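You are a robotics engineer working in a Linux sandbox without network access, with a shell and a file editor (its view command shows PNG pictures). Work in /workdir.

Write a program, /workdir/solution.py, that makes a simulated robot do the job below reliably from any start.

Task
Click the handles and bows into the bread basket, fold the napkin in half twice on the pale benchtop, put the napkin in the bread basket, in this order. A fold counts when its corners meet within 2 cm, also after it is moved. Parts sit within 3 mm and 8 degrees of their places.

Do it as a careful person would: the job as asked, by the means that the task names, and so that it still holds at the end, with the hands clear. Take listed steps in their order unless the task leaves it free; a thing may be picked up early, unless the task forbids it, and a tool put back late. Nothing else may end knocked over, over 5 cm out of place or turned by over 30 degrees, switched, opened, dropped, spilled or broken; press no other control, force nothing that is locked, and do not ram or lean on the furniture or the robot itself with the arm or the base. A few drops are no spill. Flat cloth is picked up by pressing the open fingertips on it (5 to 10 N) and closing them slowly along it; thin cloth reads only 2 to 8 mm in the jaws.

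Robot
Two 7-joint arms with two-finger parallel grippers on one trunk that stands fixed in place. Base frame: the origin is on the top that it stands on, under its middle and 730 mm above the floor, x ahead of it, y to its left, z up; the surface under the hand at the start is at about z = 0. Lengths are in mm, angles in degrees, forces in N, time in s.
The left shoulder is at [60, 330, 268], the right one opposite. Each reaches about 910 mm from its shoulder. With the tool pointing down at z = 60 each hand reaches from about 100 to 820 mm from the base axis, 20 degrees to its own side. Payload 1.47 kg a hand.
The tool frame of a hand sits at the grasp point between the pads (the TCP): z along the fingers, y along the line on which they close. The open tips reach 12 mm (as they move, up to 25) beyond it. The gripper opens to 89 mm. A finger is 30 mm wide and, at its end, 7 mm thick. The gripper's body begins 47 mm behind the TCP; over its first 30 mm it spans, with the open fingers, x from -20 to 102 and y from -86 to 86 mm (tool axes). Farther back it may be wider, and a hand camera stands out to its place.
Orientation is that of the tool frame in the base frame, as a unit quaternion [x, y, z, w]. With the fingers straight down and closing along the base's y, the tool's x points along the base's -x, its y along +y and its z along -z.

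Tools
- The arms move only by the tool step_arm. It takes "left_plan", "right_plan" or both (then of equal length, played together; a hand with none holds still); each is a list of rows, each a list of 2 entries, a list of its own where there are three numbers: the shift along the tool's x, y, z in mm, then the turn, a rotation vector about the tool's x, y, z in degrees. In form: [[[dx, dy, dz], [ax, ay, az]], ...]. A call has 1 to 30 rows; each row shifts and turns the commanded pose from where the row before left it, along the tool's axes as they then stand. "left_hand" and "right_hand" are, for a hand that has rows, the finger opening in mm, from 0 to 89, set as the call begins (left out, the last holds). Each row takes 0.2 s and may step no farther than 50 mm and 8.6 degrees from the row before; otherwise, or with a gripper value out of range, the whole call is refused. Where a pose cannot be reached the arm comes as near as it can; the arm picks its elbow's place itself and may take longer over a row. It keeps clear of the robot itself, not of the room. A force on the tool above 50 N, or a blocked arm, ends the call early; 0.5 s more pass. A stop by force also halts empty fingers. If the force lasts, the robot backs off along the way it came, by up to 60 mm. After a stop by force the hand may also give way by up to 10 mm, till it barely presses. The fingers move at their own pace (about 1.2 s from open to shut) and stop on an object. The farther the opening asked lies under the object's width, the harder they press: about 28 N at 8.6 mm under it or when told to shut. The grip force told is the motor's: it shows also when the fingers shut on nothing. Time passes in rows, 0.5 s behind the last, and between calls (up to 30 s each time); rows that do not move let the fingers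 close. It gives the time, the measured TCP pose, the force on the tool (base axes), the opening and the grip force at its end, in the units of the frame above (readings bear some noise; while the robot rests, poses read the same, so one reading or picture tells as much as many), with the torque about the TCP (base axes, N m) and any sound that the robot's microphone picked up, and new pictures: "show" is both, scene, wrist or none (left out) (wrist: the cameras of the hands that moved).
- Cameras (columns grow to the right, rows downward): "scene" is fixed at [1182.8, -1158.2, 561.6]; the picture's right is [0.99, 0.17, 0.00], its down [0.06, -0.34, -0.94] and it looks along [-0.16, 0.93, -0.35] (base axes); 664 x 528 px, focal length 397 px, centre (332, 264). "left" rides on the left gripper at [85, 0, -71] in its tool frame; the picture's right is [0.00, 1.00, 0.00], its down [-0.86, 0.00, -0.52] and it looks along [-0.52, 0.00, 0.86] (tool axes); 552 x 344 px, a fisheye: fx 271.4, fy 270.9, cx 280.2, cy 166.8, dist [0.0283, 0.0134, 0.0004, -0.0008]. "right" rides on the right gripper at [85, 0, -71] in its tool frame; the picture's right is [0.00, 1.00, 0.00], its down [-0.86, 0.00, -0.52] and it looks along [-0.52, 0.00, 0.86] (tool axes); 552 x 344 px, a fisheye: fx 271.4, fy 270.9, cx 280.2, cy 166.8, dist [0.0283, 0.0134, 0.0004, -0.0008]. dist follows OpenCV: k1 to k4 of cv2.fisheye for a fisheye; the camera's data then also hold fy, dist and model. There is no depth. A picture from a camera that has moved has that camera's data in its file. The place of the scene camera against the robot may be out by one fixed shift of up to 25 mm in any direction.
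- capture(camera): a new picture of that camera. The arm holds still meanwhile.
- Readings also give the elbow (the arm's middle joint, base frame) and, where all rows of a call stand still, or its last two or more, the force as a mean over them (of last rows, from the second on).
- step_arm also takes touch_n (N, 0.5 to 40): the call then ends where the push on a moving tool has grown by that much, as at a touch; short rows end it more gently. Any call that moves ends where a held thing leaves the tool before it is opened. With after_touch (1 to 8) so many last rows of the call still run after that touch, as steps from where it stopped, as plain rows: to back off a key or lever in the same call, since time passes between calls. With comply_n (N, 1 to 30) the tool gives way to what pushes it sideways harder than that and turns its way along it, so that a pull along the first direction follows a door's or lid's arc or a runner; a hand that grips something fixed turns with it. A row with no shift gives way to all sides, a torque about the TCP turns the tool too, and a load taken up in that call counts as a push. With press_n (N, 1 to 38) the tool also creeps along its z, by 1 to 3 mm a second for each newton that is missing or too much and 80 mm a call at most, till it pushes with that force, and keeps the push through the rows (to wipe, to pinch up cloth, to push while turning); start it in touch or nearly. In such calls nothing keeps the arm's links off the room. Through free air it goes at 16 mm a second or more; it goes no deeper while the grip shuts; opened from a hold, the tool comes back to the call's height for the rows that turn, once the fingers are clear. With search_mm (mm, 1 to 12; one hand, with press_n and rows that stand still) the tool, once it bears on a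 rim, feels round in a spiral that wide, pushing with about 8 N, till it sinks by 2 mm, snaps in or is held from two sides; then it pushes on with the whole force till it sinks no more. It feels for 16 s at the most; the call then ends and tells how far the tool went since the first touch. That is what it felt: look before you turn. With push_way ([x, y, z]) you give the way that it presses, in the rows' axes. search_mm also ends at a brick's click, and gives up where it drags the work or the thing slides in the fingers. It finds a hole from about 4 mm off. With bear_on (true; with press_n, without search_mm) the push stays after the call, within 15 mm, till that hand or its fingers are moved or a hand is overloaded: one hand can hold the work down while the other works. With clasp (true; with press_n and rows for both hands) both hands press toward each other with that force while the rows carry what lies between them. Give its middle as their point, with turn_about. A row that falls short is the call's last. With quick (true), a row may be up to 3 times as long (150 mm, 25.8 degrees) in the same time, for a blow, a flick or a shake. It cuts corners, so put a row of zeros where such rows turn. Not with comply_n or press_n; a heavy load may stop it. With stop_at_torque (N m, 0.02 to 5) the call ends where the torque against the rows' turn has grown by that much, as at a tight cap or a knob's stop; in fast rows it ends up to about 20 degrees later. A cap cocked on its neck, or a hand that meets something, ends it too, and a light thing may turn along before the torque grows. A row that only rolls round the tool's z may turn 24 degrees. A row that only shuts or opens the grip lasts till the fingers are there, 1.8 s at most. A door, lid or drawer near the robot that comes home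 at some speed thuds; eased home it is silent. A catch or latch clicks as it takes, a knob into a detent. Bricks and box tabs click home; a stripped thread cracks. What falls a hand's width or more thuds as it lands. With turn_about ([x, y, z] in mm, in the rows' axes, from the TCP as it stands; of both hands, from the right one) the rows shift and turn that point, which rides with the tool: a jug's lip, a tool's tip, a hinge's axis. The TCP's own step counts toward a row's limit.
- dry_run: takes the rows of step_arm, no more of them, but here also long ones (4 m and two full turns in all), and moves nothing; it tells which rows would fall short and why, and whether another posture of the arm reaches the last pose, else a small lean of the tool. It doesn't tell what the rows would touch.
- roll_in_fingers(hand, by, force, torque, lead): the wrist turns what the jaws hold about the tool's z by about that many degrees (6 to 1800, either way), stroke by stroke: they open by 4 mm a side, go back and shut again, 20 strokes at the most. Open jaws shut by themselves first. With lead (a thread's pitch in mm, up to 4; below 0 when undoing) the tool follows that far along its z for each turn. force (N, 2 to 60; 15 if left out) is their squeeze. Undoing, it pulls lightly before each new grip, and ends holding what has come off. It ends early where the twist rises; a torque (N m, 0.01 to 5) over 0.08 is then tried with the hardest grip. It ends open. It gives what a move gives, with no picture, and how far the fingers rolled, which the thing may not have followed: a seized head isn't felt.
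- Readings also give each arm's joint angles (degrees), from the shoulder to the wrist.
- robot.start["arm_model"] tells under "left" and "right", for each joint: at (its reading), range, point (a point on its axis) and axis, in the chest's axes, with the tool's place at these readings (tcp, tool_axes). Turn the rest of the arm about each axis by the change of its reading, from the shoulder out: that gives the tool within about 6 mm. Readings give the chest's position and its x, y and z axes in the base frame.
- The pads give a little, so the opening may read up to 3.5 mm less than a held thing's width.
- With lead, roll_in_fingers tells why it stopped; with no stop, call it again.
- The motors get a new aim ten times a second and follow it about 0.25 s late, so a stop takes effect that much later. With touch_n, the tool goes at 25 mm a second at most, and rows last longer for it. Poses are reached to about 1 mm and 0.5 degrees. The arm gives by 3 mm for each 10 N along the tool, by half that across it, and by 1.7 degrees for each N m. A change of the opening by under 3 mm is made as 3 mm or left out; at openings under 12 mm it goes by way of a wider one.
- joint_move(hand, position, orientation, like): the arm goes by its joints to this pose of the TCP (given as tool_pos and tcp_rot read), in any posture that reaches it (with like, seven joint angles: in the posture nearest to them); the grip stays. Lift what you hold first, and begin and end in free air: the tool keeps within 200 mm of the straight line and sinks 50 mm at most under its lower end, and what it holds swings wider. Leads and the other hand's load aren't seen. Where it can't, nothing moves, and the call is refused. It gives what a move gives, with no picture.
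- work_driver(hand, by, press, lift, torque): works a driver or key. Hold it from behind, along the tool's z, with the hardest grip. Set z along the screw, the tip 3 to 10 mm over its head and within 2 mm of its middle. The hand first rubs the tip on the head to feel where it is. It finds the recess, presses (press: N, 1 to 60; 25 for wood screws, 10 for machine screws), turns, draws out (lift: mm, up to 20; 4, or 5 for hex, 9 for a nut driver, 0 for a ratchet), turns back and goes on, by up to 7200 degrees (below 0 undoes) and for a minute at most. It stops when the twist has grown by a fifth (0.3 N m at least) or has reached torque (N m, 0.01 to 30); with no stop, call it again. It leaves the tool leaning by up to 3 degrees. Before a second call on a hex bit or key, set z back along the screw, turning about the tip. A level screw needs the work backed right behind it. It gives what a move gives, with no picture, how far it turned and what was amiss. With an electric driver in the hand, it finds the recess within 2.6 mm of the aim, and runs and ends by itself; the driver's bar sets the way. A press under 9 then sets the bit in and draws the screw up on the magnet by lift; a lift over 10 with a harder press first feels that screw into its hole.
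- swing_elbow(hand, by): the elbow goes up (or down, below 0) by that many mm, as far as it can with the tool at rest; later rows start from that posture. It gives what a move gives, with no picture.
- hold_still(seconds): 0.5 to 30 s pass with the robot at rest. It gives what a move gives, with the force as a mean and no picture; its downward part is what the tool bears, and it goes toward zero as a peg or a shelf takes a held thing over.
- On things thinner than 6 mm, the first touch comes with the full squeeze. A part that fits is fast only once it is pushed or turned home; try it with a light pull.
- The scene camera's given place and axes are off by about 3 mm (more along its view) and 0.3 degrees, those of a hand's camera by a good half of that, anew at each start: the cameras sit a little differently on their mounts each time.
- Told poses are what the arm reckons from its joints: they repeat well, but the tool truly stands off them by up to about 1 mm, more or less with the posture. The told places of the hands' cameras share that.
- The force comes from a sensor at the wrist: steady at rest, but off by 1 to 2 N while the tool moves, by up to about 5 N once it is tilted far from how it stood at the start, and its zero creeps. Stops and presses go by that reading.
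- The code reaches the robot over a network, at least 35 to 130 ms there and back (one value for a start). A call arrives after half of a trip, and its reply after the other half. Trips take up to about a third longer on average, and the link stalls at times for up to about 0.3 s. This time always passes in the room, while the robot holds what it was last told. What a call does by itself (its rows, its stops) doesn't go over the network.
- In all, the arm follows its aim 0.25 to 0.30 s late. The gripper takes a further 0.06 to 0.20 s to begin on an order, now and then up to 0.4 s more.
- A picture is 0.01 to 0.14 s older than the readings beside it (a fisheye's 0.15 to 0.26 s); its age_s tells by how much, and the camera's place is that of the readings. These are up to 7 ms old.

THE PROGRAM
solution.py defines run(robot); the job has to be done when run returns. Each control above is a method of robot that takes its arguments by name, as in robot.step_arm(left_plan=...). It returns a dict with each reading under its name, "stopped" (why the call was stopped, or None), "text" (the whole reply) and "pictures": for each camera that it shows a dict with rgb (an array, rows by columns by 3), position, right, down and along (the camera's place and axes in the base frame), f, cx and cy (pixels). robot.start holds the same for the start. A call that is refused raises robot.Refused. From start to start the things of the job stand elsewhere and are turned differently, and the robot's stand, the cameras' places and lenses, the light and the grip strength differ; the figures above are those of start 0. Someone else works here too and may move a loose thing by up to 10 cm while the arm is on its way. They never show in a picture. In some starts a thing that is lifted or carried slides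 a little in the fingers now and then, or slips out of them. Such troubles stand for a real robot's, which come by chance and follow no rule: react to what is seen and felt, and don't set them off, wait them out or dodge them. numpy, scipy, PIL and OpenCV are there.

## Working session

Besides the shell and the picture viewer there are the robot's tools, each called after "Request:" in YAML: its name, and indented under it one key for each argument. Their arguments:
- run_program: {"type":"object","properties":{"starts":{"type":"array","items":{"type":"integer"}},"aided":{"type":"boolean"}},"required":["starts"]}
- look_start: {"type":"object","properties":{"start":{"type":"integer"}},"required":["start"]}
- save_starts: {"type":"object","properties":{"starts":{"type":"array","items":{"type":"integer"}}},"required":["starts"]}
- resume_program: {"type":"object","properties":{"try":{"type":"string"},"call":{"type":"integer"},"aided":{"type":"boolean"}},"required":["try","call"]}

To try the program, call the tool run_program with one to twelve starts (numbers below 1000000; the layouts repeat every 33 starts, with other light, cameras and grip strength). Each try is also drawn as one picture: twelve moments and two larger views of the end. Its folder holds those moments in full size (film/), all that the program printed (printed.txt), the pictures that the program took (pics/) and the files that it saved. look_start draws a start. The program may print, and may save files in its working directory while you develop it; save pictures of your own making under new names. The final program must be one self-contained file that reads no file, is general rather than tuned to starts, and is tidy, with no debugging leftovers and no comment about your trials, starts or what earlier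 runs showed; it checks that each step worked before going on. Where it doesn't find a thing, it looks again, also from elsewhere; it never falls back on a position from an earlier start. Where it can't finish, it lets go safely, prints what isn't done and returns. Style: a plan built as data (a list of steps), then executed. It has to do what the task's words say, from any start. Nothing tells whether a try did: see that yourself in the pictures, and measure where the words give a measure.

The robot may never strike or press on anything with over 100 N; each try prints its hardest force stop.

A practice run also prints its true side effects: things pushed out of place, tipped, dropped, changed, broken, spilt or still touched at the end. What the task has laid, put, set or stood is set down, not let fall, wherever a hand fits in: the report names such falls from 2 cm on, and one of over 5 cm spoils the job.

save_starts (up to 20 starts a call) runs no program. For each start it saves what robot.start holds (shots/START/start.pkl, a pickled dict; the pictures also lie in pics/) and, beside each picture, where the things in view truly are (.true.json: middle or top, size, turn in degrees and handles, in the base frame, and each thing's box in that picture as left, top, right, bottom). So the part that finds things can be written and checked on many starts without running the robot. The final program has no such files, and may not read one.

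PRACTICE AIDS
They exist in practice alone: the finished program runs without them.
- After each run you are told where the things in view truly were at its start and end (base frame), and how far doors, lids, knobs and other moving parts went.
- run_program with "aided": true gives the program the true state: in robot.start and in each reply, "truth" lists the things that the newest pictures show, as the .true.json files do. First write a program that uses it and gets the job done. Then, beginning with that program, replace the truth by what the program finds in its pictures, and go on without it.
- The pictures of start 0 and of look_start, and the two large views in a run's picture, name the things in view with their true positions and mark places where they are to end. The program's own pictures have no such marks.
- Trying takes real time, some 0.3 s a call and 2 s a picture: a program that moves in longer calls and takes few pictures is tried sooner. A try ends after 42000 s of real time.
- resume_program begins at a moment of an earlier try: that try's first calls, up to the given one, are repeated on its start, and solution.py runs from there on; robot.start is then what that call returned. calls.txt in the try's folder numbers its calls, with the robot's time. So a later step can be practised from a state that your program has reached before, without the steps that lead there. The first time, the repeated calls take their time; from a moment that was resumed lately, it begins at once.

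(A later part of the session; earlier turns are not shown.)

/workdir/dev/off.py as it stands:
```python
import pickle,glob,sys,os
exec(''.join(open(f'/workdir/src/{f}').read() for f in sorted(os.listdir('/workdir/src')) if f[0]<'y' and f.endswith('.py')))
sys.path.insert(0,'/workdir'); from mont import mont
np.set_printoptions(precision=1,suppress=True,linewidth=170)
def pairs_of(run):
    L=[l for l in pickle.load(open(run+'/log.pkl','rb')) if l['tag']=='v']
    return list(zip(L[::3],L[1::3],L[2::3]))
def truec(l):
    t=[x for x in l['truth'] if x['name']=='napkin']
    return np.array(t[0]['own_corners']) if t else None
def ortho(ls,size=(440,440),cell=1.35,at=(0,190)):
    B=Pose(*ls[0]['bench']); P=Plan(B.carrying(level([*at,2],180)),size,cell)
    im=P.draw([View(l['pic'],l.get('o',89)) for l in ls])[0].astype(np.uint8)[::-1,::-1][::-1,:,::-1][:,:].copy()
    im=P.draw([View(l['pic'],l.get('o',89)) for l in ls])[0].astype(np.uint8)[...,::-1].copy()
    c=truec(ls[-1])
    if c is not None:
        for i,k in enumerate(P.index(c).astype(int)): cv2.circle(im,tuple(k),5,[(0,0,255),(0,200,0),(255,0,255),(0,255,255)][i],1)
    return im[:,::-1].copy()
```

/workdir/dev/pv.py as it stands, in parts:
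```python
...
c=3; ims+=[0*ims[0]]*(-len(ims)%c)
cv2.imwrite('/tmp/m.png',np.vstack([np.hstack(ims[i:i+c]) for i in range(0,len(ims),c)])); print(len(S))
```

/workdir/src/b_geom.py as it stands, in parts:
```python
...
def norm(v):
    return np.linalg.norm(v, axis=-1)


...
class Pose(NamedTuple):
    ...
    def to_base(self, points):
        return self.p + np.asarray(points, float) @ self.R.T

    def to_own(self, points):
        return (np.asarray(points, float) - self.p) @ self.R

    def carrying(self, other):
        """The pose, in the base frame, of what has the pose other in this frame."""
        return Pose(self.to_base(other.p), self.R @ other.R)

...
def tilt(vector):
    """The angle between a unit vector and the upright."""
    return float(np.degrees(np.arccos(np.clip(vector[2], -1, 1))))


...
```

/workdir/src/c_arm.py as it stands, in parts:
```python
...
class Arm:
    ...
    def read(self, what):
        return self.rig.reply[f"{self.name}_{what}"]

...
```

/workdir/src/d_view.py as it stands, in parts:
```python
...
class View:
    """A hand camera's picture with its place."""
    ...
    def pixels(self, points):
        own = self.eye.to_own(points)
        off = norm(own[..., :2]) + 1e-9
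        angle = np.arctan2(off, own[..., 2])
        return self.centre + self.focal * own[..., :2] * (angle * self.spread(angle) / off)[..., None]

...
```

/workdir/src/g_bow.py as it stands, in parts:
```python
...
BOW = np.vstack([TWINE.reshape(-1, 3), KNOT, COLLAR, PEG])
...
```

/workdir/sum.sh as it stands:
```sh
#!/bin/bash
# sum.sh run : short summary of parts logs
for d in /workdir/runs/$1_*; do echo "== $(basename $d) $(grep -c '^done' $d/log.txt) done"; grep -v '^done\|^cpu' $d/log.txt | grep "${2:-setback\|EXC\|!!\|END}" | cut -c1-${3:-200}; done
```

Request:
run_program:
  starts: [99,103,109,116,117,119]
  aided: true

```text
start 99: the program ran to its end; ended at 857 s after 543 calls; force stops 1, the hardest at 50 N; side effects: bb bow1 is still touched; picture: runs/095_start99/film.png
truly, at the start (base frame, mm): rope handle middle [727.0, -399.0, 44.0], turned 127.0 degrees; rope handle middle [697.0, -359.0, 44.0], turned 127.0 degrees; twine bow middle [600.0, -175.0, 10.0], turned -1.0 degrees; twine bow middle [540.0, -291.0, 14.0], turned -55.0 degrees; twine bow middle [633.0, -356.0, 19.0], turned -54.0 degrees; napkin middle [361.0, -149.0, 13.0], its own corners [[512.0, -134.0, 2.0], [431.0, -145.0, 1.0], [192.0, -148.0, 1.0], [344.0, -217.0, 1.0]], 29% lying open; pale benchtop top [276.0, -247.0, 0.0], turned 135.0 degrees; bread basket top [187.0, 103.0, 5.0], turned 135.0 degrees; bread basket middle [187.0, 103.0, 23.0], turned 135.0 degrees; wound flower pot middle [283.0, -657.0, 38.0], turned 135.0 degrees; handle board middle [661.0, -311.0, 11.0], turned 127.0 degrees
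truly, at the end (base frame, mm): rope handle middle [269.0, 15.0, 68.0], turned 135.0 degrees; rope handle middle [104.0, 182.0, 68.0], turned -45.0 degrees; twine bow middle [54.0, 66.0, 49.0], turned -43.0 degrees; twine bow middle [77.0, 99.0, 204.0], turned -83.0 degrees; twine bow middle [103.0, 16.0, 49.0], turned -45.0 degrees; napkin middle [361.0, -149.0, 13.0], its own corners [[512.0, -134.0, 2.0], [431.0, -145.0, 1.0], [192.0, -148.0, 1.0], [344.0, -217.0, 1.0]], 29% lying open; pale benchtop top [276.0, -247.0, 0.0], turned 135.0 degrees; bread basket top [187.0, 99.0, 5.0], turned 135.0 degrees; bread basket middle [187.0, 99.0, 23.0], turned 135.0 degrees; dyed twine ball middle [-283.0, -7.0, 31.0], turned -5.0 degrees; winder base middle [-184.0, -191.0, 37.0], turned 135.0 degrees

start 103: the program ran to its end; ended at 912 s after 539 calls; force stops 0; side effects: none; picture: runs/095_start103/film.png
truly, at the start (base frame, mm): rope handle middle [411.0, -567.0, 44.0], turned 91.0 degrees; rope handle middle [409.0, -517.0, 44.0], turned 91.0 degrees; twine bow middle [339.0, -362.0, 17.0], turned -45.0 degrees; twine bow middle [473.0, -417.0, 19.0], turned -103.0 degrees; twine bow middle [445.0, -322.0, 19.0], turned -47.0 degrees; napkin middle [241.0, -151.0, 15.0], its own corners [[370.0, -219.0, 1.0], [311.0, -204.0, 1.0], [131.0, -47.0, 1.0], [212.0, -187.0, 7.0]], 24% lying open; pale benchtop top [170.0, -120.0, 0.0], turned 90.0 degrees; bread basket top [355.0, 190.0, 5.0], turned 90.0 degrees; bread basket middle [355.0, 190.0, 23.0], turned 90.0 degrees
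truly, at the end (base frame, mm): rope handle middle [347.0, 69.0, 68.0], turned 89.0 degrees; rope handle middle [351.0, 304.0, 68.0], turned 89.0 degrees; twine bow middle [231.0, 188.0, 49.0], turned -92.0 degrees; twine bow middle [233.0, 258.0, 49.0], turned -102.0 degrees; twine bow middle [284.0, 112.0, 19.0], turned -93.0 degrees; napkin middle [241.0, -151.0, 15.0], its own corners [[370.0, -219.0, 1.0], [311.0, -204.0, 1.0], [131.0, -47.0, 1.0], [212.0, -187.0, 7.0]], 24% lying open; pale benchtop top [170.0, -120.0, 0.0], turned 90.0 degrees; bread basket top [349.0, 186.0, 5.0], turned 89.0 degrees; bread basket middle [349.0, 186.0, 23.0], turned 89.0 degrees; winder base middle [-115.0, 245.0, 37.0], turned 90.0 degrees

start 109: the program ran to its end; ended at 337 s after 217 calls; force stops 0; side effects: none; picture: runs/095_start109/film.png
truly, at the start (base frame, mm): rope handle middle [712.0, -369.0, 44.0], turned 126.0 degrees; rope handle middle [682.0, -328.0, 44.0], turned 126.0 degrees; twine bow middle [528.0, -258.0, 14.0], turned -60.0 degrees; twine bow middle [568.0, -307.0, 14.0], turned -87.0 degrees; twine bow middle [677.0, -271.0, 24.0], turned 39.0 degrees; napkin middle [362.0, -197.0, 12.0], its own corners [[487.0, -123.0, 1.0], [428.0, -176.0, 1.0], [213.0, -252.0, 1.0], [396.0, -248.0, 1.0]], 27% lying open; pale benchtop top [276.0, -247.0, 0.0], turned 135.0 degrees; bread basket top [187.0, 103.0, 5.0], turned 135.0 degrees; wound flower pot middle [283.0, -657.0, 38.0], turned 135.0 degrees; handle board middle [647.0, -279.0, 11.0], turned 126.0 degrees; lantern foot middle [389.0, -764.0, 83.0], turned 135.0 degrees; bread basket middle [187.0, 103.0, 23.0], turned 135.0 degrees
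truly, at the end (base frame, mm): rope handle middle [299.0, -21.0, 7.0], turned -45.0 degrees; rope handle middle [105.0, 180.0, 68.0], turned -45.0 degrees; twine bow middle [528.0, -258.0, 14.0], turned -60.0 degrees; twine bow middle [568.0, -307.0, 14.0], turned -87.0 degrees; twine bow middle [677.0, -271.0, 24.0], turned 39.0 degrees; napkin middle [362.0, -197.0, 12.0], its own corners [[487.0, -123.0, 1.0], [428.0, -176.0, 1.0], [213.0, -252.0, 1.0], [396.0, -248.0, 1.0]], 27% lying open; pale benchtop top [276.0, -247.0, 0.0], turned 135.0 degrees; bread basket top [187.0, 96.0, 5.0], turned 135.0 degrees; bread basket middle [187.0, 96.0, 23.0], turned 135.0 degrees; dyed twine ball middle [-283.0, -7.0, 31.0], turned -5.0 degrees; winder base middle [-184.0, -191.0, 37.0], turned 135.0 degrees

start 116: the program ran to its end; ended at 243 s after 153 calls; force stops 0; side effects: none; picture: runs/095_start116/film.png
truly, at the start (base frame, mm): rope handle middle [399.0, -200.0, 44.0], turned 99.0 degrees; rope handle middle [392.0, -151.0, 44.0], turned 99.0 degrees; twine bow middle [305.0, 10.0, 19.0], turned 176.0 degrees; twine bow middle [409.0, -37.0, 25.0], turned 99.0 degrees; twine bow middle [418.0, 35.0, 19.0], turned 180.0 degrees; napkin middle [253.0, 190.0, 14.0], its own corners [[396.0, 155.0, 1.0], [322.0, 159.0, 1.0], [102.0, 259.0, 1.0], [259.0, 126.0, 1.0]], 31% lying open; pale benchtop top [120.0, 230.0, 0.0], turned 90.0 degrees; bread basket top [305.0, 540.0, 5.0], turned 90.0 degrees; handle board middle [382.0, -92.0, 11.0], turned 99.0 degrees; bread basket middle [305.0, 540.0, 23.0], turned 90.0 degrees
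truly, at the end (base frame, mm): rope handle middle [303.0, 421.0, 68.0], turned 91.0 degrees; rope handle middle [300.0, 656.0, 68.0], turned 91.0 degrees; twine bow middle [183.0, 607.0, 50.0], turned -93.0 degrees; twine bow middle [418.0, 35.0, 19.0], turned 180.0 degrees; napkin middle [253.0, 190.0, 14.0], its own corners [[396.0, 155.0, 1.0], [322.0, 159.0, 1.0], [102.0, 259.0, 1.0], [259.0, 126.0, 1.0]], 31% lying open; pale benchtop top [120.0, 230.0, 0.0], turned 90.0 degrees; bread basket top [301.0, 538.0, 5.0], turned 91.0 degrees; bread basket middle [301.0, 538.0, 23.0], turned 91.0 degrees; winder base middle [-165.0, 595.0, 37.0], turned 90.0 degrees; dyed twine ball middle [-105.0, 795.0, 31.0], turned -50.0 degrees

start 117: the program ran to its end; ended at 937 s after 648 calls; force stops 0; side effects: none; picture: runs/095_start117/film.png
truly, at the start (base frame, mm): rope handle middle [329.0, -607.0, 44.0], turned 88.0 degrees; rope handle middle [331.0, -557.0, 44.0], turned 88.0 degrees; twine bow middle [379.0, -370.0, 19.0], turned 17.0 degrees; twine bow middle [310.0, -363.0, 19.0], turned 42.0 degrees; napkin middle [131.0, -168.0, 16.0], its own corners [[253.0, -235.0, 1.0], [198.0, -221.0, 1.0], [-18.0, -93.0, 1.0], [117.0, -207.0, 9.0]], 26% lying open; pale benchtop top [120.0, -170.0, 0.0], turned 90.0 degrees; bread basket top [305.0, 140.0, 5.0], turned 90.0 degrees; lantern foot middle [-165.0, -615.0, 83.0], turned 90.0 degrees; bread basket middle [305.0, 140.0, 23.0], turned 90.0 degrees; dyed twine ball middle [-225.0, -735.0, 34.0], turned -50.0 degrees; wound flower pot middle [-165.0, -465.0, 38.0], turned 90.0 degrees; handle board middle [333.0, -497.0, 11.0], turned 88.0 degrees
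truly, at the end (base frame, mm): rope handle middle [292.0, 28.0, 68.0], turned 90.0 degrees; rope handle middle [293.0, 263.0, 68.0], turned 90.0 degrees; twine bow middle [175.0, 216.0, 50.0], turned -93.0 degrees; twine bow middle [379.0, -370.0, 19.0], turned 17.0 degrees; twine bow middle [310.0, -363.0, 19.0], turned 42.0 degrees; napkin middle [131.0, -168.0, 16.0], its own corners [[253.0, -235.0, 1.0], [198.0, -221.0, 1.0], [-18.0, -93.0, 1.0], [117.0, -207.0, 9.0]], 26% lying open; pale benchtop top [120.0, -170.0, 0.0], turned 90.0 degrees; bread basket top [293.0, 145.0, 5.0], turned 90.0 degrees; bread basket middle [293.0, 145.0, 23.0], turned 90.0 degrees; winder base middle [-165.0, 195.0, 37.0], turned 90.0 degrees; dyed twine ball middle [-105.0, 395.0, 31.0], turned -50.0 degrees

start 119: the program ran to its end; ended at 209 s after 178 calls; force stops 0; side effects: bb handle1 is still touched; picture: runs/095_start119/film.png
truly, at the start (base frame, mm): rope handle middle [370.0, -499.0, 44.0], turned 86.0 degrees; rope handle middle [374.0, -449.0, 44.0], turned 86.0 degrees; twine bow middle [415.0, -258.0, 16.0], turned -160.0 degrees; twine bow middle [417.0, -341.0, 25.0], turned 86.0 degrees; twine bow middle [346.0, -246.0, 10.0], turned -64.0 degrees; napkin middle [241.0, -78.0, 14.0], its own corners [[370.0, -173.0, 1.0], [303.0, -131.0, 1.0], [110.0, 34.0, 1.0], [184.0, -138.0, 1.0]], 29% lying open; pale benchtop top [120.0, -70.0, 0.0], turned 90.0 degrees; bread basket top [305.0, 240.0, 5.0], turned 90.0 degrees; handle board middle [378.0, -389.0, 11.0], turned 86.0 degrees; bread basket middle [305.0, 240.0, 23.0], turned 90.0 degrees
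truly, at the end (base frame, mm): rope handle middle [370.0, -499.0, 44.0], turned 86.0 degrees; rope handle middle [305.0, 140.0, 205.0], turned -180.0 degrees; twine bow middle [415.0, -258.0, 16.0], turned -160.0 degrees; twine bow middle [417.0, -341.0, 25.0], turned 86.0 degrees; napkin middle [241.0, -78.0, 14.0], its own corners [[370.0, -173.0, 1.0], [303.0, -131.0, 1.0], [110.0, 34.0, 1.0], [184.0, -138.0, 1.0]], 29% lying open; pale benchtop top [120.0, -70.0, 0.0], turned 90.0 degrees; bread basket top [305.0, 240.0, 5.0], turned 90.0 degrees; bread basket middle [305.0, 240.0, 23.0], turned 90.0 degrees
```

```bash
cd /workdir; ./sum.sh $(ls runs | tail -1 | cut -d_ -f1)
```

```text
== 095_start103 4 done
   !! step_arm 159.1 stopped in row 10 (right hand): the arm was blocked (hand on something outside); the commanded pose is now the measured one
   !! step_arm 274.2 stopped in row 4 (right hand): the held thing left the tool; the commanded pose is now the measured one
setback (click in the left bow): no hand gets at a bow
   !! joint_move 361.0 stopped (right hand): the held thing left the tool; the commanded pose is now the measured one
setback (click in the left bow): the bow has slipped
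   !! step_arm 400.2 stopped in row 5 (right hand): the held thing left the tool; the commanded pose is now the measured one
setback (click in the left bow): the bow has slipped
setback (click in the middle bow): the middle bow does not stand in line
setback (click in the right bow): the right bow does not stand in line
setback (click in the right bow): no hand gets at a bow
setback (click in the right bow): no hand gets at a bow
setback (click in the right bow): no hand gets at a bow
setback (click in the right bow): no hand gets at a bow
setback (click in the right bow): no hand gets at a bow
setback (click in the right bow): no hand gets at a bow
setback (click in the right bow): no hand gets at a bow
END 912 basket [313,222] -1 ['[-117,0,68]y0t0', '[118,0,68]y0t0', '[0,118,49]y-1t0', '[70,117,49]y-11t0', '[-75,64,19]y-2t180']
== 095_start109 1 done
setback (click in the right handle): the right handle does not go into its holes
setback (click in the right handle): the right handle has not clicked
setback (click in the right handle): the right handle has not clicked
setback (click in the right handle): the right handle has not clicked
setback (click in the right handle): the right handle has not clicked
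setback (click in the right handle): the right handle has not clicked
setback (click in the right handle): the right handle has not clicked
setback (click in the right handle): the right handle has not clicked
END 337 basket [312,225] 0 ['[-162,4,7]y0t93', '[117,-1,68]y0t0', '[-491,9,14]y-15t180', '[-554,16,14]y-42t180', '[-606,-87,24]y84t2']
== 095_start116 2 done
EXC ValueError("Cannot take a larger sample than population when 'replace=False'") [('run', 1917), ('execute', 1779), ('click_in', 1365), ('press_home', 1301), ('look_at_bows', 1063), ('bows_in', 897)
== 095_start117 2 done
setback (click in the left bow): the left bow does not go into its holes
setback (click in the left bow): the left bow does not stand in line
setback (click in the left bow): the left bow does not go into its holes
setback (click in the left bow): the left bow does not stand in line
setback (click in the left bow): the right arm can't get there
setback (click in the left bow): the right arm can't get there
setback (click in the left bow): the right arm can't get there
setback (click in the left bow): the right arm can't get there
END 937 basket [321,229] 0 ['[-117,1,68]y0t0', '[118,0,68]y0t0', '[71,118,50]y-3t0', '[-515,-86,19]y-73t90', '[-508,-17,19]y-48t90']
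== 095_start119 0 done
setback (click in the left handle): the right arm can't get there
setback (click in the left handle): the right arm can't get there
setback (click in the left handle): the right arm can't get there
setback (click in the left handle): the right arm can't get there
setback (click in the left handle): the right arm can't get there
setback (click in the left handle): the right arm can't get there
setback (click in the left handle): the right arm can't get there
setback (click in the left handle): the right arm can't get there
END 209 basket [315,216] 0 ['[-739,-65,44]y-4t0', '[-100,0,205]y-90t38', '[-498,-110,16]y-70t98', '[-581,-112,25]y-4t0']
== 095_start99 4 done
   !! step_arm 454.1 stopped in row 2 (right hand): the force on the tool passed its limit at 50 N (the readings are from after the stop); the commanded pose is now the me
   !! joint_move 510.9 stopped (right hand): the held thing left the tool; the commanded pose is now the measured one
setback (click in the right bow): the bow has slipped
setback (click in the right bow): no hand gets at a bow
   !! step_arm 648.0 stopped in row 8 (right hand): the held thing left the tool; the commanded pose is now the measured one
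setback (click in the right bow): no hand gets at a bow
   !! step_arm 699.1 stopped in row 15 (right hand): the held thing left the tool; the commanded pose is now the measured one
   !! step_arm 728.9 stopped in row 5 (right hand): the held thing left the tool; the commanded pose is now the measured one
setback (click in the right bow): the bow has slipped
setback (click in the right bow): no hand gets at a bow
setback (click in the right bow): no hand gets at a bow
setback (click in the right bow): no hand gets at a bow
setback (click in the right bow): no hand gets at a bow
END 856 basket [310,218] 0 ['[-117,1,68]y0t0', '[117,0,68]y0t0', '[71,117,49]y2t0', '[78,78,204]y-38t151', '[1,118,49]y0t0']
```

```bash
cd /workdir && for s in 99 103; do echo == $s; grep -v "no hand gets" runs/095_start$s/log.txt | cut -c1-170 | sed 's/the commanded pose.*//'; done
```

```text
== 99
  98 take r l10 hold [8,-36] o 8.7 
    approach l10 short 11.0 F [0,0,0]
   in 124 dz 1.6 basket [0.4,-0.7]y-0.2 ['[2.6, -2.5, -9.6]']
   pressed 25 128 True dz 0.2 o 10.9
done: click in the left handle
  152 take r l0 hold [0,-35] o 8.7 
    approach l-0 short 1.8 F [0,0,0]
   in 173 dz 1.8 basket [0.2,-0.3]y-0.6 []
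   pressed 25 177 False dz 1.6 o 10.9
    approach l0 short -0.1 F [0,0,0]
   pressed 38 202 True z 123 o 0.0
done: click in the right handle
  242 take r l-36 hold [-12,2] o 38.1 t54(52) d[-1.6,0.5,0.5] y1
   measure [-0.0,0.9,1.4] [0,2,0] t54(52) d[-0.4,1.4,1.1] y0 o 38.1
   measure [-0.4,0.6,0.5] [0,0,0] t8(8) d[-1.4,0.7,1.7] y-0 o 38.1
    approach l20 short 9.8 F [1,0,0]
   in 271 dz 0.7 basket [-0.5,1.9]y-0.2 ['[-3.3, -1.3, -9.8]']
   pressed 14 275 True dz -2.5 o 46.8
done: click in the left bow
  306 take r l-40 hold [-12,1] o 38.1 t90(90) d[-1.4,0.1,1.0] y0
   measure [-1.0,0.7,0.5] [2,-1,0] t88(90) d[-0.0,1.2,1.2] y0 o 38.1
   measure [-0.7,-0.2,0.4] [-2,0,0] t53(53) d[1.3,0.1,1.2] y0 o 38.1
    approach l50 short 9.7 F [0,-1,-1]
   in 327 dz -1.1 basket [-0.4,0.5]y0.1 ['[-0.4, -0.4, -10.4]', 'snap']
   pressed 14 329 True dz -1.2 o 46.8
done: click in the middle bow
  363 take r l30 hold [7,-1] o 38.1 t180(180) d[-0.8,0.6,-0.3] y-0
   measure [0.6,0.5,0.9] [1,0,0] t180(180) d[-0.1,-0.1,0.3] y-0 o 38.1
    approach l-37 short 1.2 F [0,0,0]
   laid [-400,360]
  407 take r l10 hold [1,-1] o 38.1 t180(180) d[-0.1,0.8,0.4] y0
   measure [-0.6,0.5,-0.0] [1,1,0] t179(180) d[-0.9,0.9,0.5] y1 o 38.1
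    approach l-59 short 1.4 F [0,0,0]
   laid [-400,360]
   !! step_arm 454.1 stopped in row 2 (right hand): the force on the tool passed its limit at 50 N (the readings are from after the stop); 
  457 take r l10 hold [1,-2] o 38.4 t180(180) d[0.2,0.4,0.2] y0
   measure [-1.0,0.6,-0.3] [2,1,0] t178(179) d[-0.5,0.5,-0.2] y0 o 38.4
    approach l-59 short 1.6 F [0,-1,1]
   laid [-400,360]
  505 take r l10 hold [0,-2] o 38.1 t180(180) d[1.1,0.2,0.2] y-1
   measure [0.2,0.9,0.5] [2,0,1] t178(180) d[-0.5,-0.3,0.2] y-0 o 38.1
   !! joint_move 510.9 stopped (right hand): the held thing left the tool; 
    approach l-60 short 1.4 F [1,0,0]
   laid [80,80]
setback (click in the right bow): the bow has slipped
  593 take r l30 hold [6,-1] o 38.1 t180(180) d[-0.4,1.1,-0.2] y-0
   measure [-0.1,-0.1,0.5] [-1,0,0] t179(180) d[-0.3,0.1,-0.1] y-0 o 38.1
    approach l-37 short 0.1 F [0,0,1]
   laid [-400,360]
  638 take r l30 hold [6,-1] o 38.1 t180(180) d[0.1,1.0,-0.4] y0
   measure [-0.1,-0.1,1.0] [-1,0,0] t179(179) d[0.1,-0.2,-0.1] y-0 o 38.1
   !! step_arm 648.0 stopped in row 8 (right hand): the held thing left the tool; 
    approach l-38 short 53.8 F [0,0,0]
   laid [-400,360]
  689 take r l10 hold [-1,-2] o 38.4 t180(180) d[-0.0,0.9,0.3] y-1
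   measure [-0.6,0.1,0.8] [2,1,0] t178(179) d[0.9,0.4,1.0] y0 o 38.4
   !! step_arm 699.1 stopped in row 15 (right hand): the held thing left the tool; 
    approach l-60 short 20.9 F [1,0,0]
   laid [-400,360]
   !! step_arm 728.9 stopped in row 5 (right hand): the held thing left the tool; 
  731 take r l10 hold [1,-2] o 4.5 t180(180) d[0.7,0.0,0.2] y-1
setback (click in the right bow): the bow has slipped
END 856 basket [310,218] 0 ['[-117,1,68]y0t0', '[117,0,68]y0t0', '[71,117,49]y2t0', '[78,78,204]y-38t151', '[1,118,49]y0t0']
cpu 74
== 103
  94 take r l0 hold [0,-36] o 8.6 
    approach l0 short 7.7 F [0,0,0]
   in 129 dz -3.4 basket [0.3,-0.0]y0.0 ['[0.7, -0.6, -1.6]']
   pressed 25 134 False dz -3.6 o 10.8
    approach l-14 short 1.0 F [0,-1,0]
   !! step_arm 159.1 stopped in row 10 (right hand): the arm was blocked (hand on something outside); 
   pressed 38 161 True z 123 o 0.0
done: click in the left handle
  181 take r l0 hold [0,-36] o 8.6 
    approach l-0 short 4.9 F [0,0,0]
   in 206 dz -6.0 basket [0.1,-0.4]y-0.3 ['[1.1, -3.1, -11.0]']
   pressed 25 210 True dz -7.4 o 10.8
done: click in the right handle
  262 take r l-30 hold [-15,7] o 38.5 t90(90) d[0.8,0.8,1.4] y-0
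   measure [-0.3,-0.4,1.6] [2,0,0] t88(89) d[-0.0,0.4,2.4] y0 o 38.5
   !! step_arm 274.2 stopped in row 4 (right hand): the held thing left the tool; 
    approach l-9 short -3.4 F [0,0,0]
   laid [40,80]
  357 take r l-60 hold [-7,5] o 38.2 t90(90) d[1.9,0.5,-0.5] y-0
   measure [-1.0,0.7,0.9] [3,0,0] t93(90) d[0.6,-0.2,-0.8] y-1 o 38.2
   !! joint_move 361.0 stopped (right hand): the held thing left the tool; 
setback (click in the left bow): the bow has slipped
   !! step_arm 400.2 stopped in row 5 (right hand): the held thing left the tool; 
  400 take r l30 hold [0,0] o 18.4 t90(90) d[-0.5,-0.2,-0.3] y-0
setback (click in the left bow): the bow has slipped
  446 take r l36 hold [6,4] o 38.2 t66(66) d[2.8,0.6,1.0] y-0
   measure [1.0,-0.5,-0.8] [1,0,0] t67(66) d[1.0,-0.2,0.4] y1 o 38.2
    approach l34 short -1.6 F [0,0,0]
   laid [40,80]
  501 take r l-36 hold [-7,2] o 38.5 t66(66) d[1.9,-0.0,2.1] y-0
   measure [-0.8,0.4,1.9] [6,0,0] t72(66) d[0.8,-0.9,2.9] y1 o 38.5
   measure [-0.3,0.1,1.2] [4,1,0] t58(48) d[-0.5,-0.3,3.7] y0 o 38.5
    approach l40 short 4.9 F [0,0,0]
   in 527 dz -3.0 basket [0.1,-0.4]y0.0 ['[-4.3, -1.6, -4.3]', 'snap']
   pressed 14 528 True dz -3.1 o 46.1
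done: click in the left bow
  573 take l l14 hold [-11,-1] o 38.9 t102(103) d[1.4,0.2,2.1] y-1
   measure [-1.4,0.9,0.1] [2,-1,1] t100(101) d[-0.8,-1.4,1.0] y-1 o 38.9
    approach l-8 short 6.9 F [0,0,0]
   laid [0,80]
  621 take r l-50 hold [-6,1] o 38.5 t90(90) d[1.4,0.2,0.7] y-0
   measure [-0.7,-0.1,1.2] [4,-1,1] t94(90) d[0.2,-0.5,0.9] y1 o 38.5
   measure [0.8,-0.2,0.6] [3,0,0] t65(58) d[-0.9,-0.2,1.3] y0 o 38.5
    approach l47 short 1.8 F [0,1,1]
   in 642 dz 1.8 basket [-0.5,0.5]y0.3 []
   pressed 14 646 False dz 0.5 o 44.6
setback (click in the middle bow): the middle bow does not stand in line
  696 take r l0 hold [0,9] o 46.8 t0(0) d[0.2,-0.5,0.2] y1
   measure [-0.4,-0.8,1.8] [3,1,0] t3(0) d[1.1,0.1,1.8] y-0 o 46.8
   measure [-0.3,0.6,-0.2] [1,0,1] t15(18) d[0.2,0.9,2.3] y-1 o 46.8
    approach l-3 short 9.6 F [1,0,0]
   in 720 dz -1.4 basket [0.5,0.9]y-0.6 ['[-5.0, 1.9, -10.8]', 'snap']
   pressed 14 722 True dz -1.4 o 46.8
done: click in the middle bow
  756 take r l-43 hold [-7,5] o 38.5 t73(66) d[-0.5,-0.2,0.4] y0
   measure [-0.9,-1.2,2.5] [-5,2,0] t78(71) d[-1.6,0.1,2.5] y0 o 38.5
   measure [-1.0,0.1,0.6] [3,0,0] t50(46) d[1.3,0.1,4.5] y-1 o 38.5
    approach l32 short 8.4 F [0,0,1]
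   in 782 dz -3.3 basket [-0.3,0.7]y-0.1 ['[5.8, -1.5, -11.8]']
   pressed 14 786 False dz -3.2 o 46.8
setback (click in the right bow): the right bow does not stand in line
END 912 basket [313,222] -1 ['[-117,0,68]y0t0', '[118,0,68]y0t0', '[0,118,49]y-1t0', '[70,117,49]y-11t0', '[-75,64,19]y-2t180']
cpu 115
```

```bash
cd /workdir && cat src/g_bow.py; for s in 109 116 117 119; do echo == $s; grep -v "no hand gets" runs/095_start$s/log.txt | cut -c1-150 | sed 's/the commanded pose.*//' | uniq | head -42; done
```

```text
# ---------------------------------------------------------------- seeing the bows
# A bow's frame: the origin in the middle of its loops, x along them, the peg along -z.

LOOP = np.array([(5, 3.3), (10, 6.7), (15, 9), (19, 7.9), (21.2, 4), (21.7, 0)])
LOOP = np.vstack([LOOP, LOOP[-2::-1] * [1, -1]])
TWINE = np.array([np.c_[LOOP * [side * long, wide], [z] * len(LOOP)] for side in (1, -1)
                  for long, wide, z in ((1, 1, 2.5), (1, 1, -2.5), (0.88, 0.9, 0), (0.76, 0.7, 0))])
KNOT = np.vstack([cylinder(6.2, -4, 4), cylinder(3, 5.8)])
COLLAR, PEG = cylinder(5.9, -4, -12), np.vstack([cylinder(2.8, -12, -21), cylinder(1.5, -23)])
BOW = np.vstack([TWINE.reshape(-1, 3), KNOT, COLLAR, PEG])


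def redness(rgb):
    """From 0 for all else to 1 for the bows' twine."""
    return ((log_ratio(rgb, 0, 1) - 0.5 * log_ratio(rgb, 1, 2) - 0.3) / 0.4).clip(0, 1) * (rgb[..., 0] > 25)


class BowSight:
    """The part of a view that shows a bow."""
    ZOOM = 2

    def __init__(self, view, p):
        self.view, self.scale = view, self.ZOOM * view.focal[0] / norm(p - view.eye.p)      # pixels to a mm
        self.size = int(80 * self.scale)
        self.corner = view.pixels(p) - self.size / 2 / self.ZOOM
        at = np.dstack(np.meshgrid(*[np.arange(self.size) / self.ZOOM] * 2)) + self.corner
        red, warmth, self.free = (cv2.remap(image.astype(np.float32), at.astype(np.float32), None, cv2.INTER_LINEAR)
                                  for image in (redness(view.rgb), view.tones[..., 0], view.free))
        wood = ((warmth - np.median(warmth[red >= 0.9 * red.max()]) - 0.14) / 0.16).clip(0, 1)
        self.twine, self.wood = (2 * red - 1) * self.free, (wood - blur(wood, 5 * self.scale) - red - 0.1) * self.free

    def match(self, pose):
        """The area, in square mm, over which a bow drawn at a pose agrees with the picture, less that where it doesn't."""
        at = (16 * self.ZOOM * (self.view.pixels(pose.to_base(BOW)) - self.corner)).astype(np.int32)
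        twine, knot, collar, peg = np.split(at, np.cumsum([TWINE.size // 3, len(KNOT), len(COLLAR)]))
        drawn = np.zeros((self.size, self.size), np.uint8)
        behind = pose.to_own(self.view.eye.p)[2] > 0
        for layer in (2, 1) if behind else (1, 2):
            for part in (collar, peg) if layer == 2 else (knot,):
                cv2.fillConvexPoly(drawn, cv2.convexHull(part), layer, shift=4)
            if layer == 1:
                cv2.polylines(drawn, twine.reshape(len(TWINE), -1, 2), False, 1, round(3.2 * self.scale) - 1, shift=4)
        return (self.twine[drawn == 1].sum() + self.wood[drawn == 2].sum()) / self.scale ** 2


def fit_bow(sights, guess, spreads, rounds, trust=1):
    """The pose near a guess that suits the sights best, and how well. Spreads: of shifts and turns along its own axes."""
    def pose(x):
        return guess.carrying(Pose(x[:3] * spreads[:3], turn(x[3:] * spreads[3:])))

    best = optimize.minimize(lambda x: trust * x @ x / 2 - np.mean([sight.match(pose(x)) for sight in sights]), np.zeros(6),
                             method="Nelder-Mead", options=dict(initial_simplex=np.eye(7, 6), maxfev=rounds))
    return pose(best.x), -best.fun


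def settled(bow):
    """The pose made exact, where it is close to one in which a bow stands or lies on a flat top."""
    for rest, side in itertools.product((0, 66, 90, 180), (1, -1)):
        R = turn([0, 0, heading(bow.R[:, 0])]) @ turn([side * rest, 0, 0])
        if norm(turn_of(R.T @ bow.R)) < 7:
            return Pose(bow.p, R)
    return bow


def bow_at(views, p):
    """The pose of the bow that lies at a point, and how well it suits the views."""
    sights = [BowSight(view, p) for view in views if view.sample(p[None, None], view.free).all()]
    tries = [Pose(p, turn([0, 0, yaw]) @ turn([0, pitch, 0]) @ turn([roll, 0, 0])) for yaw in range(0, 180, 15)
             for pitch in (-30, 0, 30) for roll in range(0, 360, 45)]
    tries.sort(key=lambda pose: -sum(sight.match(pose) for sight in sights))
    fits = [fit_bow(sights, pose, (2, 2, 2, 15, 10, 8), 80) for pose in tries[:6]]
    for _ in range(2):
        best = max(fits, key=lambda fit: fit[1])[0]
        fits = [fit_bow(sights, turned(best, [over, 0, 0]), (1, 1, 1, 6, 4, 3), 150) for over in (0, 180)]
    return max(fits, key=lambda fit: fit[1])


def bows_in(views):
    """The poses of the bows that two or more views show."""
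    spots = []
    for view in views:
        red = (redness(view.rgb) > 0.5) & (view.free > 0)
        labels, count = ndimage.label(cv2.dilate(red.astype(np.uint8), np.ones((3, 3)), iterations=int(1500 / view.eye.p[2])))
        for label in range(1, count + 1):
            points = view.on_level(np.argwhere(red & (labels == label))[:, ::-1], 15)
            if len(points) * (norm(points.mean(0) - view.eye.p) / view.focal[0]) ** 2 > 150:
                parts = 1 + int(np.ptp(points, axis=0).max() / 65)      # bows that touch in the picture
                middles = cluster.vq.kmeans(points, parts, seed=0)[0]
                spots += [(view.eye.p, middle) for middle in middles]
    found, tried = [], []
    for (eye, p), (other_eye, other_p) in itertools.combinations(spots, 2):
        if norm(eye - other_eye) > 30 and apart(p, other_p) < 45:
            p, miss = meeting(np.array([eye, other_eye]), [p, other_p])
            if miss < 5 and -10 < p[2] < 80 and all(norm(p - known) > 12 for known in tried):
                tried.append(p)
                pose, match = bow_at(views, p)
                if match > 230 and all(norm(pose.p - bow.p) > 10 for bow in found):
                    found.append(settled(pose))
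    return found


== 109
  92 take r l10 hold [8,-34] o 8.9 
    approach l10 short 1.7 F [0,0,1]
   in 114 dz 1.7 basket [1.2,-0.5]y-0.1 []
   pressed 25 118 True dz 0.3 o 10.8
done: click in the left handle
  142 take r l0 hold [0,-36] o 8.9 
    approach l0 short 10.4 F [-1,0,1]
setback (click in the right handle): the right handle does not go into its holes
    approach l0 short 9.3 F [0,0,1]
   in 208 dz -2.4 basket [1.3,-0.5]y0.4 ['[3.4, -1.9, -11.5]']
   pressed 25 212 False dz -1.8 o 10.8
    approach l0 short -4.6 F [0,0,0]
setback (click in the right handle): the right handle has not clicked
    approach l0 short -5.0 F [0,0,0]
setback (click in the right handle): the right handle has not clicked
    approach l0 short -5.2 F [0,0,0]
setback (click in the right handle): the right handle has not clicked
    approach l0 short -5.5 F [0,0,0]
setback (click in the right handle): the right handle has not clicked
    approach l0 short -5.2 F [0,0,0]
setback (click in the right handle): the right handle has not clicked
    approach l0 short -5.1 F [0,0,0]
setback (click in the right handle): the right handle has not clicked
    approach l0 short -5.1 F [0,0,0]
setback (click in the right handle): the right handle has not clicked
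END 337 basket [312,225] 0 ['[-162,4,7]y0t93', '[117,-1,68]y0t0', '[-491,9,14]y-15t180', '[-554,16,14]y-42t180', '[-606,-87,24]y84t2']
cpu 16
== 116
  81 take l l0 hold [0,-35] o 8.8 
    approach l0 short 1.7 F [0,0,1]
   in 102 dz 1.7 basket [-0.1,1.3]y-0.2 []
   pressed 25 106 True dz -0.1 o 10.8
done: click in the left handle
  128 take l l10 hold [8,-34] o 8.8 
    approach l10 short 9.1 F [0,0,0]
   in 157 dz -0.5 basket [-1.6,1.5]y-0.4 ['[-0.3, 2.2, -1.5]', 'snap']
   pressed 25 158 True dz -0.4 o 10.8
done: click in the right handle
  198 take l l0 hold [0,8] o 38.0 t0(0) d[-1.1,-0.1,1.8] y0
   measure [-0.1,1.2,-0.3] [4,0,0] t4(0) d[-0.3,0.4,1.2] y-0 o 38.0
   measure [0.2,-0.4,0.1] [3,0,0] t11(18) d[0.3,-0.0,0.6] y1 o 38.0
    approach l-7 short 9.8 F [0,0,1]
   in 223 dz 0.1 basket [-1.1,0.6]y-0.6 ['[-0.1, -1.3, -9.4]']
   pressed 14 227 False dz -0.9 o 46.8
EXC ValueError("Cannot take a larger sample than population when 'replace=False'") [('run', 1917), ('execute', 1779), ('click_in', 1365), ('press_home
cpu 19
== 117
  103 take r l0 hold [0,-35] o 8.7 
    approach l0 short 1.2 F [0,0,1]
   in 121 dz 1.2 basket [0.7,-0.4]y-0.0 []
   pressed 25 125 True dz -0.8 o 10.8
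done: click in the left handle
  150 take r l0 hold [0,-36] o 8.7 
    approach l-0 short 1.2 F [0,0,1]
   in 167 dz 1.2 basket [-0.8,0.2]y0.0 []
   pressed 25 171 True dz -0.3 o 10.8
done: click in the right handle
  213 take r l30 hold [14,7] o 38.0 t90(90) d[-1.3,-0.3,-0.3] y1
   measure [-0.3,0.4,0.1] [-2,1,0] t88(90) d[-0.7,-1.3,-0.8] y0 o 38.0
    approach l8 short -0.6 F [-1,0,1]
   laid [-520,80]
  259 take r l-36 hold [-6,4] o 38.0 t66(66) d[-1.1,-0.7,1.4] y1
   measure [-2.5,0.3,-0.0] [-2,0,0] t68(66) d[-0.4,0.5,2.9] y-0 o 38.0
   measure [-0.6,-0.1,0.9] [0,0,0] t50(48) d[1.0,-0.0,3.0] y-0 o 38.0
    approach l32 short 10.3 F [0,0,1]
setback (click in the left bow): the left bow does not go into its holes
   measure [-2.0,-0.4,-0.3] [-5,0,0] t55(53) d[2.1,1.2,5.0] y0 o 46.7
    approach l37 short 10.6 F [0,0,1]
   in 315 dz -0.4 basket [-0.7,-0.2]y0.1 ['[5.0, 1.1, -11.6]']
   pressed 14 319 False dz -0.4 o 46.7
setback (click in the left bow): the left bow does not stand in line
  366 take r l20 hold [0,-1] o 38.0 t180(53) d[-97.2,-25.2,120.1] y28
   measure [-1.2,0.5,0.2] [0,0,0] t180(180) d[-0.3,0.1,-0.9] y-1 o 38.0
    approach l-48 short 0.2 F [0,0,0]
   laid [-520,80]
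  415 take r l-36 hold [-6,6] o 38.0 t66(66) d[-1.8,-0.9,0.8] y-0
   measure [-2.2,0.1,0.7] [-2,0,0] t68(66) d[-0.4,-0.3,1.7] y1 o 38.0
   measure [-0.5,-0.3,0.5] [0,0,0] t50(47) d[1.1,0.8,2.4] y0 o 38.0
    approach l32 short 10.4 F [0,0,1]
setback (click in the left bow): the left bow does not go into its holes
   measure [-1.4,0.1,0.8] [-1,0,0] t52(49) d[1.3,1.5,3.8] y0 o 38.0
    approach l34 short 10.4 F [0,0,1]
   in 469 dz -0.8 basket [0.8,-0.3]y-0.4 ['[7.2, -2.0, -11.8]']
   pressed 14 474 False dz -0.8 o 38.0
setback (click in the left bow): the left bow does not stand in line
  597 take r l10 hold [1,0] o 38.0 t180(180) d[0.0,1.6,1.6] y-1
   measure [-2.2,1.3,-0.0] [-1,0,0] t179(180) d[-1.3,-0.1,0.5] y-1 o 38.0
    approach l-60 short 1.4 F [0,0,1]
   laid [-520,80]
== 119
  98 take r l20 hold [17,-32] o 8.8 
setback (click in the left handle): the right arm can't get there
END 209 basket [315,216] 0 ['[-739,-65,44]y-4t0', '[-100,0,205]y-90t38', '[-498,-110,16]y-70t98', '[-581,-112,25]y-4t0']
cpu 13
```

```bash
cd /workdir && cat dev/inhand.py | head -20; cat > dev/ih2.py <<'E'
exec(open('/workdir/dev/off.py').read())
import sys
for r in sys.argv[1:]:
    L=pickle.load(open(f'/workdir/runs/{r}/log.pkl','rb')); print('==',r); last=None
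    for e in L:
        T=Pose(*e['tool'])
        for t in e['truth']:
            if t['name'] in('rope handle','twine bow') and norm(np.array(t['centre'])-T.p)<70:
                c=T.to_own(t['centre'])
                if t['name']=='rope handle': print('h%.0f'%e['t'],np.round(c,1),end=' ')
                elif 'held' in e:
                    H=Pose(*e['held']); P=Pose(*e['prior']); B=T.carrying(H); B0=T.carrying(P)
                    print('\n b%.0f'%e['t'],np.round(c,1),'err own',np.round(H.to_own(c)-[0,0,-8.6],1),'tilt %.0f'%(t['tilt']-tilt(B.R[:,2])),'| prior',np.round(P.to_own(c)-[0,0,-8.6],1),'%.0f'%(t['tilt']-tilt(B0.R[:,2])),end='')
    print()
E
python3 dev/ih2.py 095_start103 095_start117 095_start99 095_start109 2>&1 | cut -c1-330
```

```text
exec(open('/workdir/dev/mock.py').read())
def samples(runs):
    for d in sorted(sum([glob.glob(f'/workdir/runs/{r}_*') for r in runs],[])):
        first=True; last=None
        for l in pickle.load(open(d+'/log.pkl','rb')):
            if l['tag']!='measure' or 'prior' not in l: continue
            tool=Pose(*l['tool']); prior=Pose(*l['prior'])
            if last is not None and norm(prior.p-last[1].p)<1e-6: prior=last[0]
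            last=(prior,Pose(*l['held']))
            b=tool.carrying(prior); ts=find(l['truth'],'twine bow')
            if not ts: continue
            t=min(ts,key=lambda t:norm(t['centre']-b.p))
            Rs=[turn([0,0,t['yaw']+f])@turn([s*t['tilt'],0,0]) for f in (0,180) for s in (1,-1)]
            R=min(Rs,key=lambda R:norm(turn_of(R.T@b.R))); true=Pose(np.array(t['centre'])+R@[0,0,9.5],R)
            yield d[-8:],l,View(l['pic'],l['o'],Pose(*l['mount'])),tool,prior,tool.inverse().carrying(true)
def e(held,true): 
    return np.r_[true.to_own(held.to_base([0,0,-23]))-[0,0,-23],turn_of(true.R.T@held.R)]
== 095_start103
h99 [-1.6 -0.  35.6] h100 [-0.8  0.3 35.3] h104 [-0.9  0.2 35.3] h186 [-0.2  0.7 38.7] h188 [-1.   0.3 31.6] h191 [-1.1 -0.5 30.6] 
 b262 [-5.6  0.2 22.1] err own [ 0.4 -2.4 -1.1] tilt 1 | prior [ 0.7 -0.5 -1.7] -1
 b357 [-3.5  0.7 28. ] err own [ 0.3 -0.7 -0.3] tilt -3 | prior [ 1.  -1.6 -0.7] 0
 b446 [ 2.5  0.3 26.5] err own [ 0.2 -0.   0.2] tilt -1 | prior [ 0.7 -0.3  1.4] -0
 b501 [-1.   0.2 28.8] err own [0.2 2.4 1.2] tilt -6 | prior [0.6 1.6 0.2] 0
 b510 [-0.8 -0.3 29.1] err own [-0.3  2.9  1.4] tilt -10 | prior [-0.2  2.3  0.9] -6
 b573 [-20.6   0.1  22.3] err own [-0.6 -1.1  0.5] tilt 1 | prior [ 0.5 -0.6 -0.9] -1
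 b621 [ 0.3 -0.  29.9] err own [-0.1  0.9 -0.4] tilt -4 | prior [-0.1  0.2 -0.8] -0
 b632 [ 0.6 -0.5 29.7] err own [-0.3  0.8  0.5] tilt -7 | prior [-0.5  1.3 -0.4] -4
 b696 [ 0.3  0.1 24.3] err own [-0.2 -1.   0.9] tilt -3 | prior [ 0.5 -0.3 -0.9] 0
 b702 [ 0.1 -0.2 23.8] err own [ 0.7 -1.2  1.2] tilt 3 | prior [ 0.1 -0.8  1.4] 2
 b756 [-1.5 -0.6 26.2] err own [ 0.7 -2.2  1. ] tilt -7 | prior [ 1.6 -0.8 -0.5] -2
 b765 [-1.1  0.1 26. ] err own [ 0.  -4.3  1. ] tilt -4 | prior [ 0.  -2.6  0.9] -7
== 095_start117
h108 [-0.2  0.7 37.9] h109 [-0.1 -0.3 37.6] h112 [-0.   0.5 37. ] h154 [ 0.4  0.2 38.1] h156 [ 0.7  1.  38. ] h158 [ 0.2  0.4 38. ] 
 b213 [ 7.5  0.6 22.4] err own [-0.8 -0.9  0.3] tilt 2 | prior [-1.3 -1.1  0. ] -0
 b259 [-1.6 -0.6 25.5] err own [ 0.6 -2.7 -0. ] tilt -2 | prior [ 0.4 -1.   1.3] -0
 b270 [-2.3  0.5 25.9] err own [-0.5 -2.9  0.4] tilt -2 | prior [-0.5 -1.9 -0. ] -2
 b298 [-1.5 -0.4 23.8] err own [-0.  -5.5 -0.1] tilt -2 | prior [ 0.4 -4.8  1.7] 3
 b366 [-3.6  0.3 17. ] err own [ 0.1 -0.3 -0. ] tilt 0 | prior [ 0.6  0.9 -0.2] 0
 b415 [-2.8  0.1 25.6] err own [ 0.2 -1.4  0.2] tilt -2 | prior [0.1 0.5 0.7] 0
 b426 [-1.8 -0.2 25.8] err own [ 0.2 -2.7 -0.4] tilt -3 | prior [ 0.5 -2.1 -0.6] -3
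 b453 [-2.   0.5 25.3] err own [-0.4 -4.2 -0.1] tilt -3 | prior [-0.6 -2.8  0.1] -1
 b597 [-1.7  0.3 13.7] err own [ 0.  -1.3 -1.4] tilt 1 | prior [ 1.3  0.7 -1.8] 0
 b646 [-2.6 -0.5 26.8] err own [-0.4  0.2 -0.6] tilt -5 | prior [-0.8 -0.7 -0.7] 0
 b658 [-2.1 -0.1 26.7] err own [ 0.   0.  -0.2] tilt -8 | prior [ 0.   0.7 -0.8] -6
== 095_start99
h102 [ 4.2  0.7 39. ] h104 [ 4.2  0.3 38. ] h111 [ 3.8  0.7 38.4] h157 [-0.9 -0.4 38.1] h158 [-0.4 -0.4 37.8] h164 [-0.9  0.2 37.5] 
 b242 [-6.9 -0.3 31.7] err own [-0.   1.8 -1.2] tilt -2 | prior [ 0.5  1.3 -2.5] -2
 b251 [-8.5 -0.9 30.6] err own [-1.3  1.3  0.6] tilt -0 | prior [-0.7  0.6  0.3] -0
 b306 [-4.6 -1.  29.2] err own [ 1.  -1.2 -1.5] tilt 2 | prior [ 0.4  0.1 -1.1] -0
 b316 [-4.9 -0.  28.7] err own [-0.3 -1.8 -1.2] tilt 0 | prior [ 0.  -1.3 -0.9] 2
 b363 [ 2.6  0.5 17.3] err own [-0.  -0.1 -1.2] tilt 0 | prior [ 0.5 -0.1 -0.1] 0
 b407 [-1.3 -0.6 14.9] err own [ 1.2  0.3 -1.4] tilt 1 | prior [ 0.6 -0.1 -1.5] 0
 b457 [-1.6 -0.2 16.5] err own [ 0.7  0.2 -0.7] tilt 1 | prior [-0.  -0.5 -1.2] -1
 b505 [-1.4  0.2 16.6] err own [ 0.2 -0.5 -1.1] tilt 2 | prior [-0.8 -0.1 -0.6] 0
 b593 [ 1.3  0.5 17.5] err own [-0.3 -0.1 -0.8] tilt 1 | prior [-0.2 -0.5 -0.4] 0
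 b638 [ 1.7  0.3 17.7] err own [-0.2 -0.1 -0.8] tilt -0 | prior [-0.4  0.3  0. ] -1
 b689 [-1.7 -0.3 16. ] err own [ 0.5  0.8 -1.9] tilt 1 | prior [ 0.3  0.4 -1.2] -1
== 095_start109
h97 [ 5.3  0.4 37.4] h99 [ 6.   0.4 37.5] h105 [ 4.9  0.2 37.6] h147 [ 0.8  0.7 37.7] h148 [ 1.   0.7 37.4] h152 [ 1.1  0.6 37.8] h182 [-0.2  1.6 35.8] h184 [ 0.1  2.3 35.6] h188 [ 1.   2.1 35.5] 
```

```bash
cd /workdir && cat > dev/mv.py <<'E'
exec(open('/workdir/dev/off.py').read())
import sys
tiles=[]
for spec in sys.argv[1:]:
    r,ts=spec.split(':'); L=pickle.load(open(f'/workdir/runs/{r}/log.pkl','rb'))
    for t in ts.split(','):
        e=min(L,key=lambda e:abs(e['t']-float(t))-0.6*('held' in e)); T=Pose(*e['tool']); v=View(e['pic'],e['o'],Pose(*e['mount']))
        c=v.pixels(T.to_base([0,0,28])).astype(int); im=np.ascontiguousarray(np.pad(e['pic']['rgb'],((80,80),(80,80),(0,0)))[c[1]+20:c[1]+140,c[0]+5:c[0]+155]); im=cv2.resize(im,None,fx=2.6,fy=2.6,interpolation=cv2.INTER_CUBIC)
        if 'held' in e:
            for p in (v.pixels(T.carrying(Pose(*e['held'])).to_base(BOW))-c+[75,60]+0.5)*2.6: cv2.circle(im,tuple(p.astype(int).tolist()),1,(0,255,0),-1)
        cv2.putText(im,r[-3:]+' '+t,(4,14),0,0.5,(255,255,0),1); tiles.append(im)
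tiles+=[tiles[0]*0]*(-len(tiles)%4)
cv2.imwrite('/tmp/m.png',np.vstack([np.hstack(tiles[i:i+4]) for i in range(0,len(tiles),4)])[...,::-1])
E
python3 dev/mv.py 095_start117:259,270,298,658 095_start103:510,765,702,191
```

```text
(no output)
```

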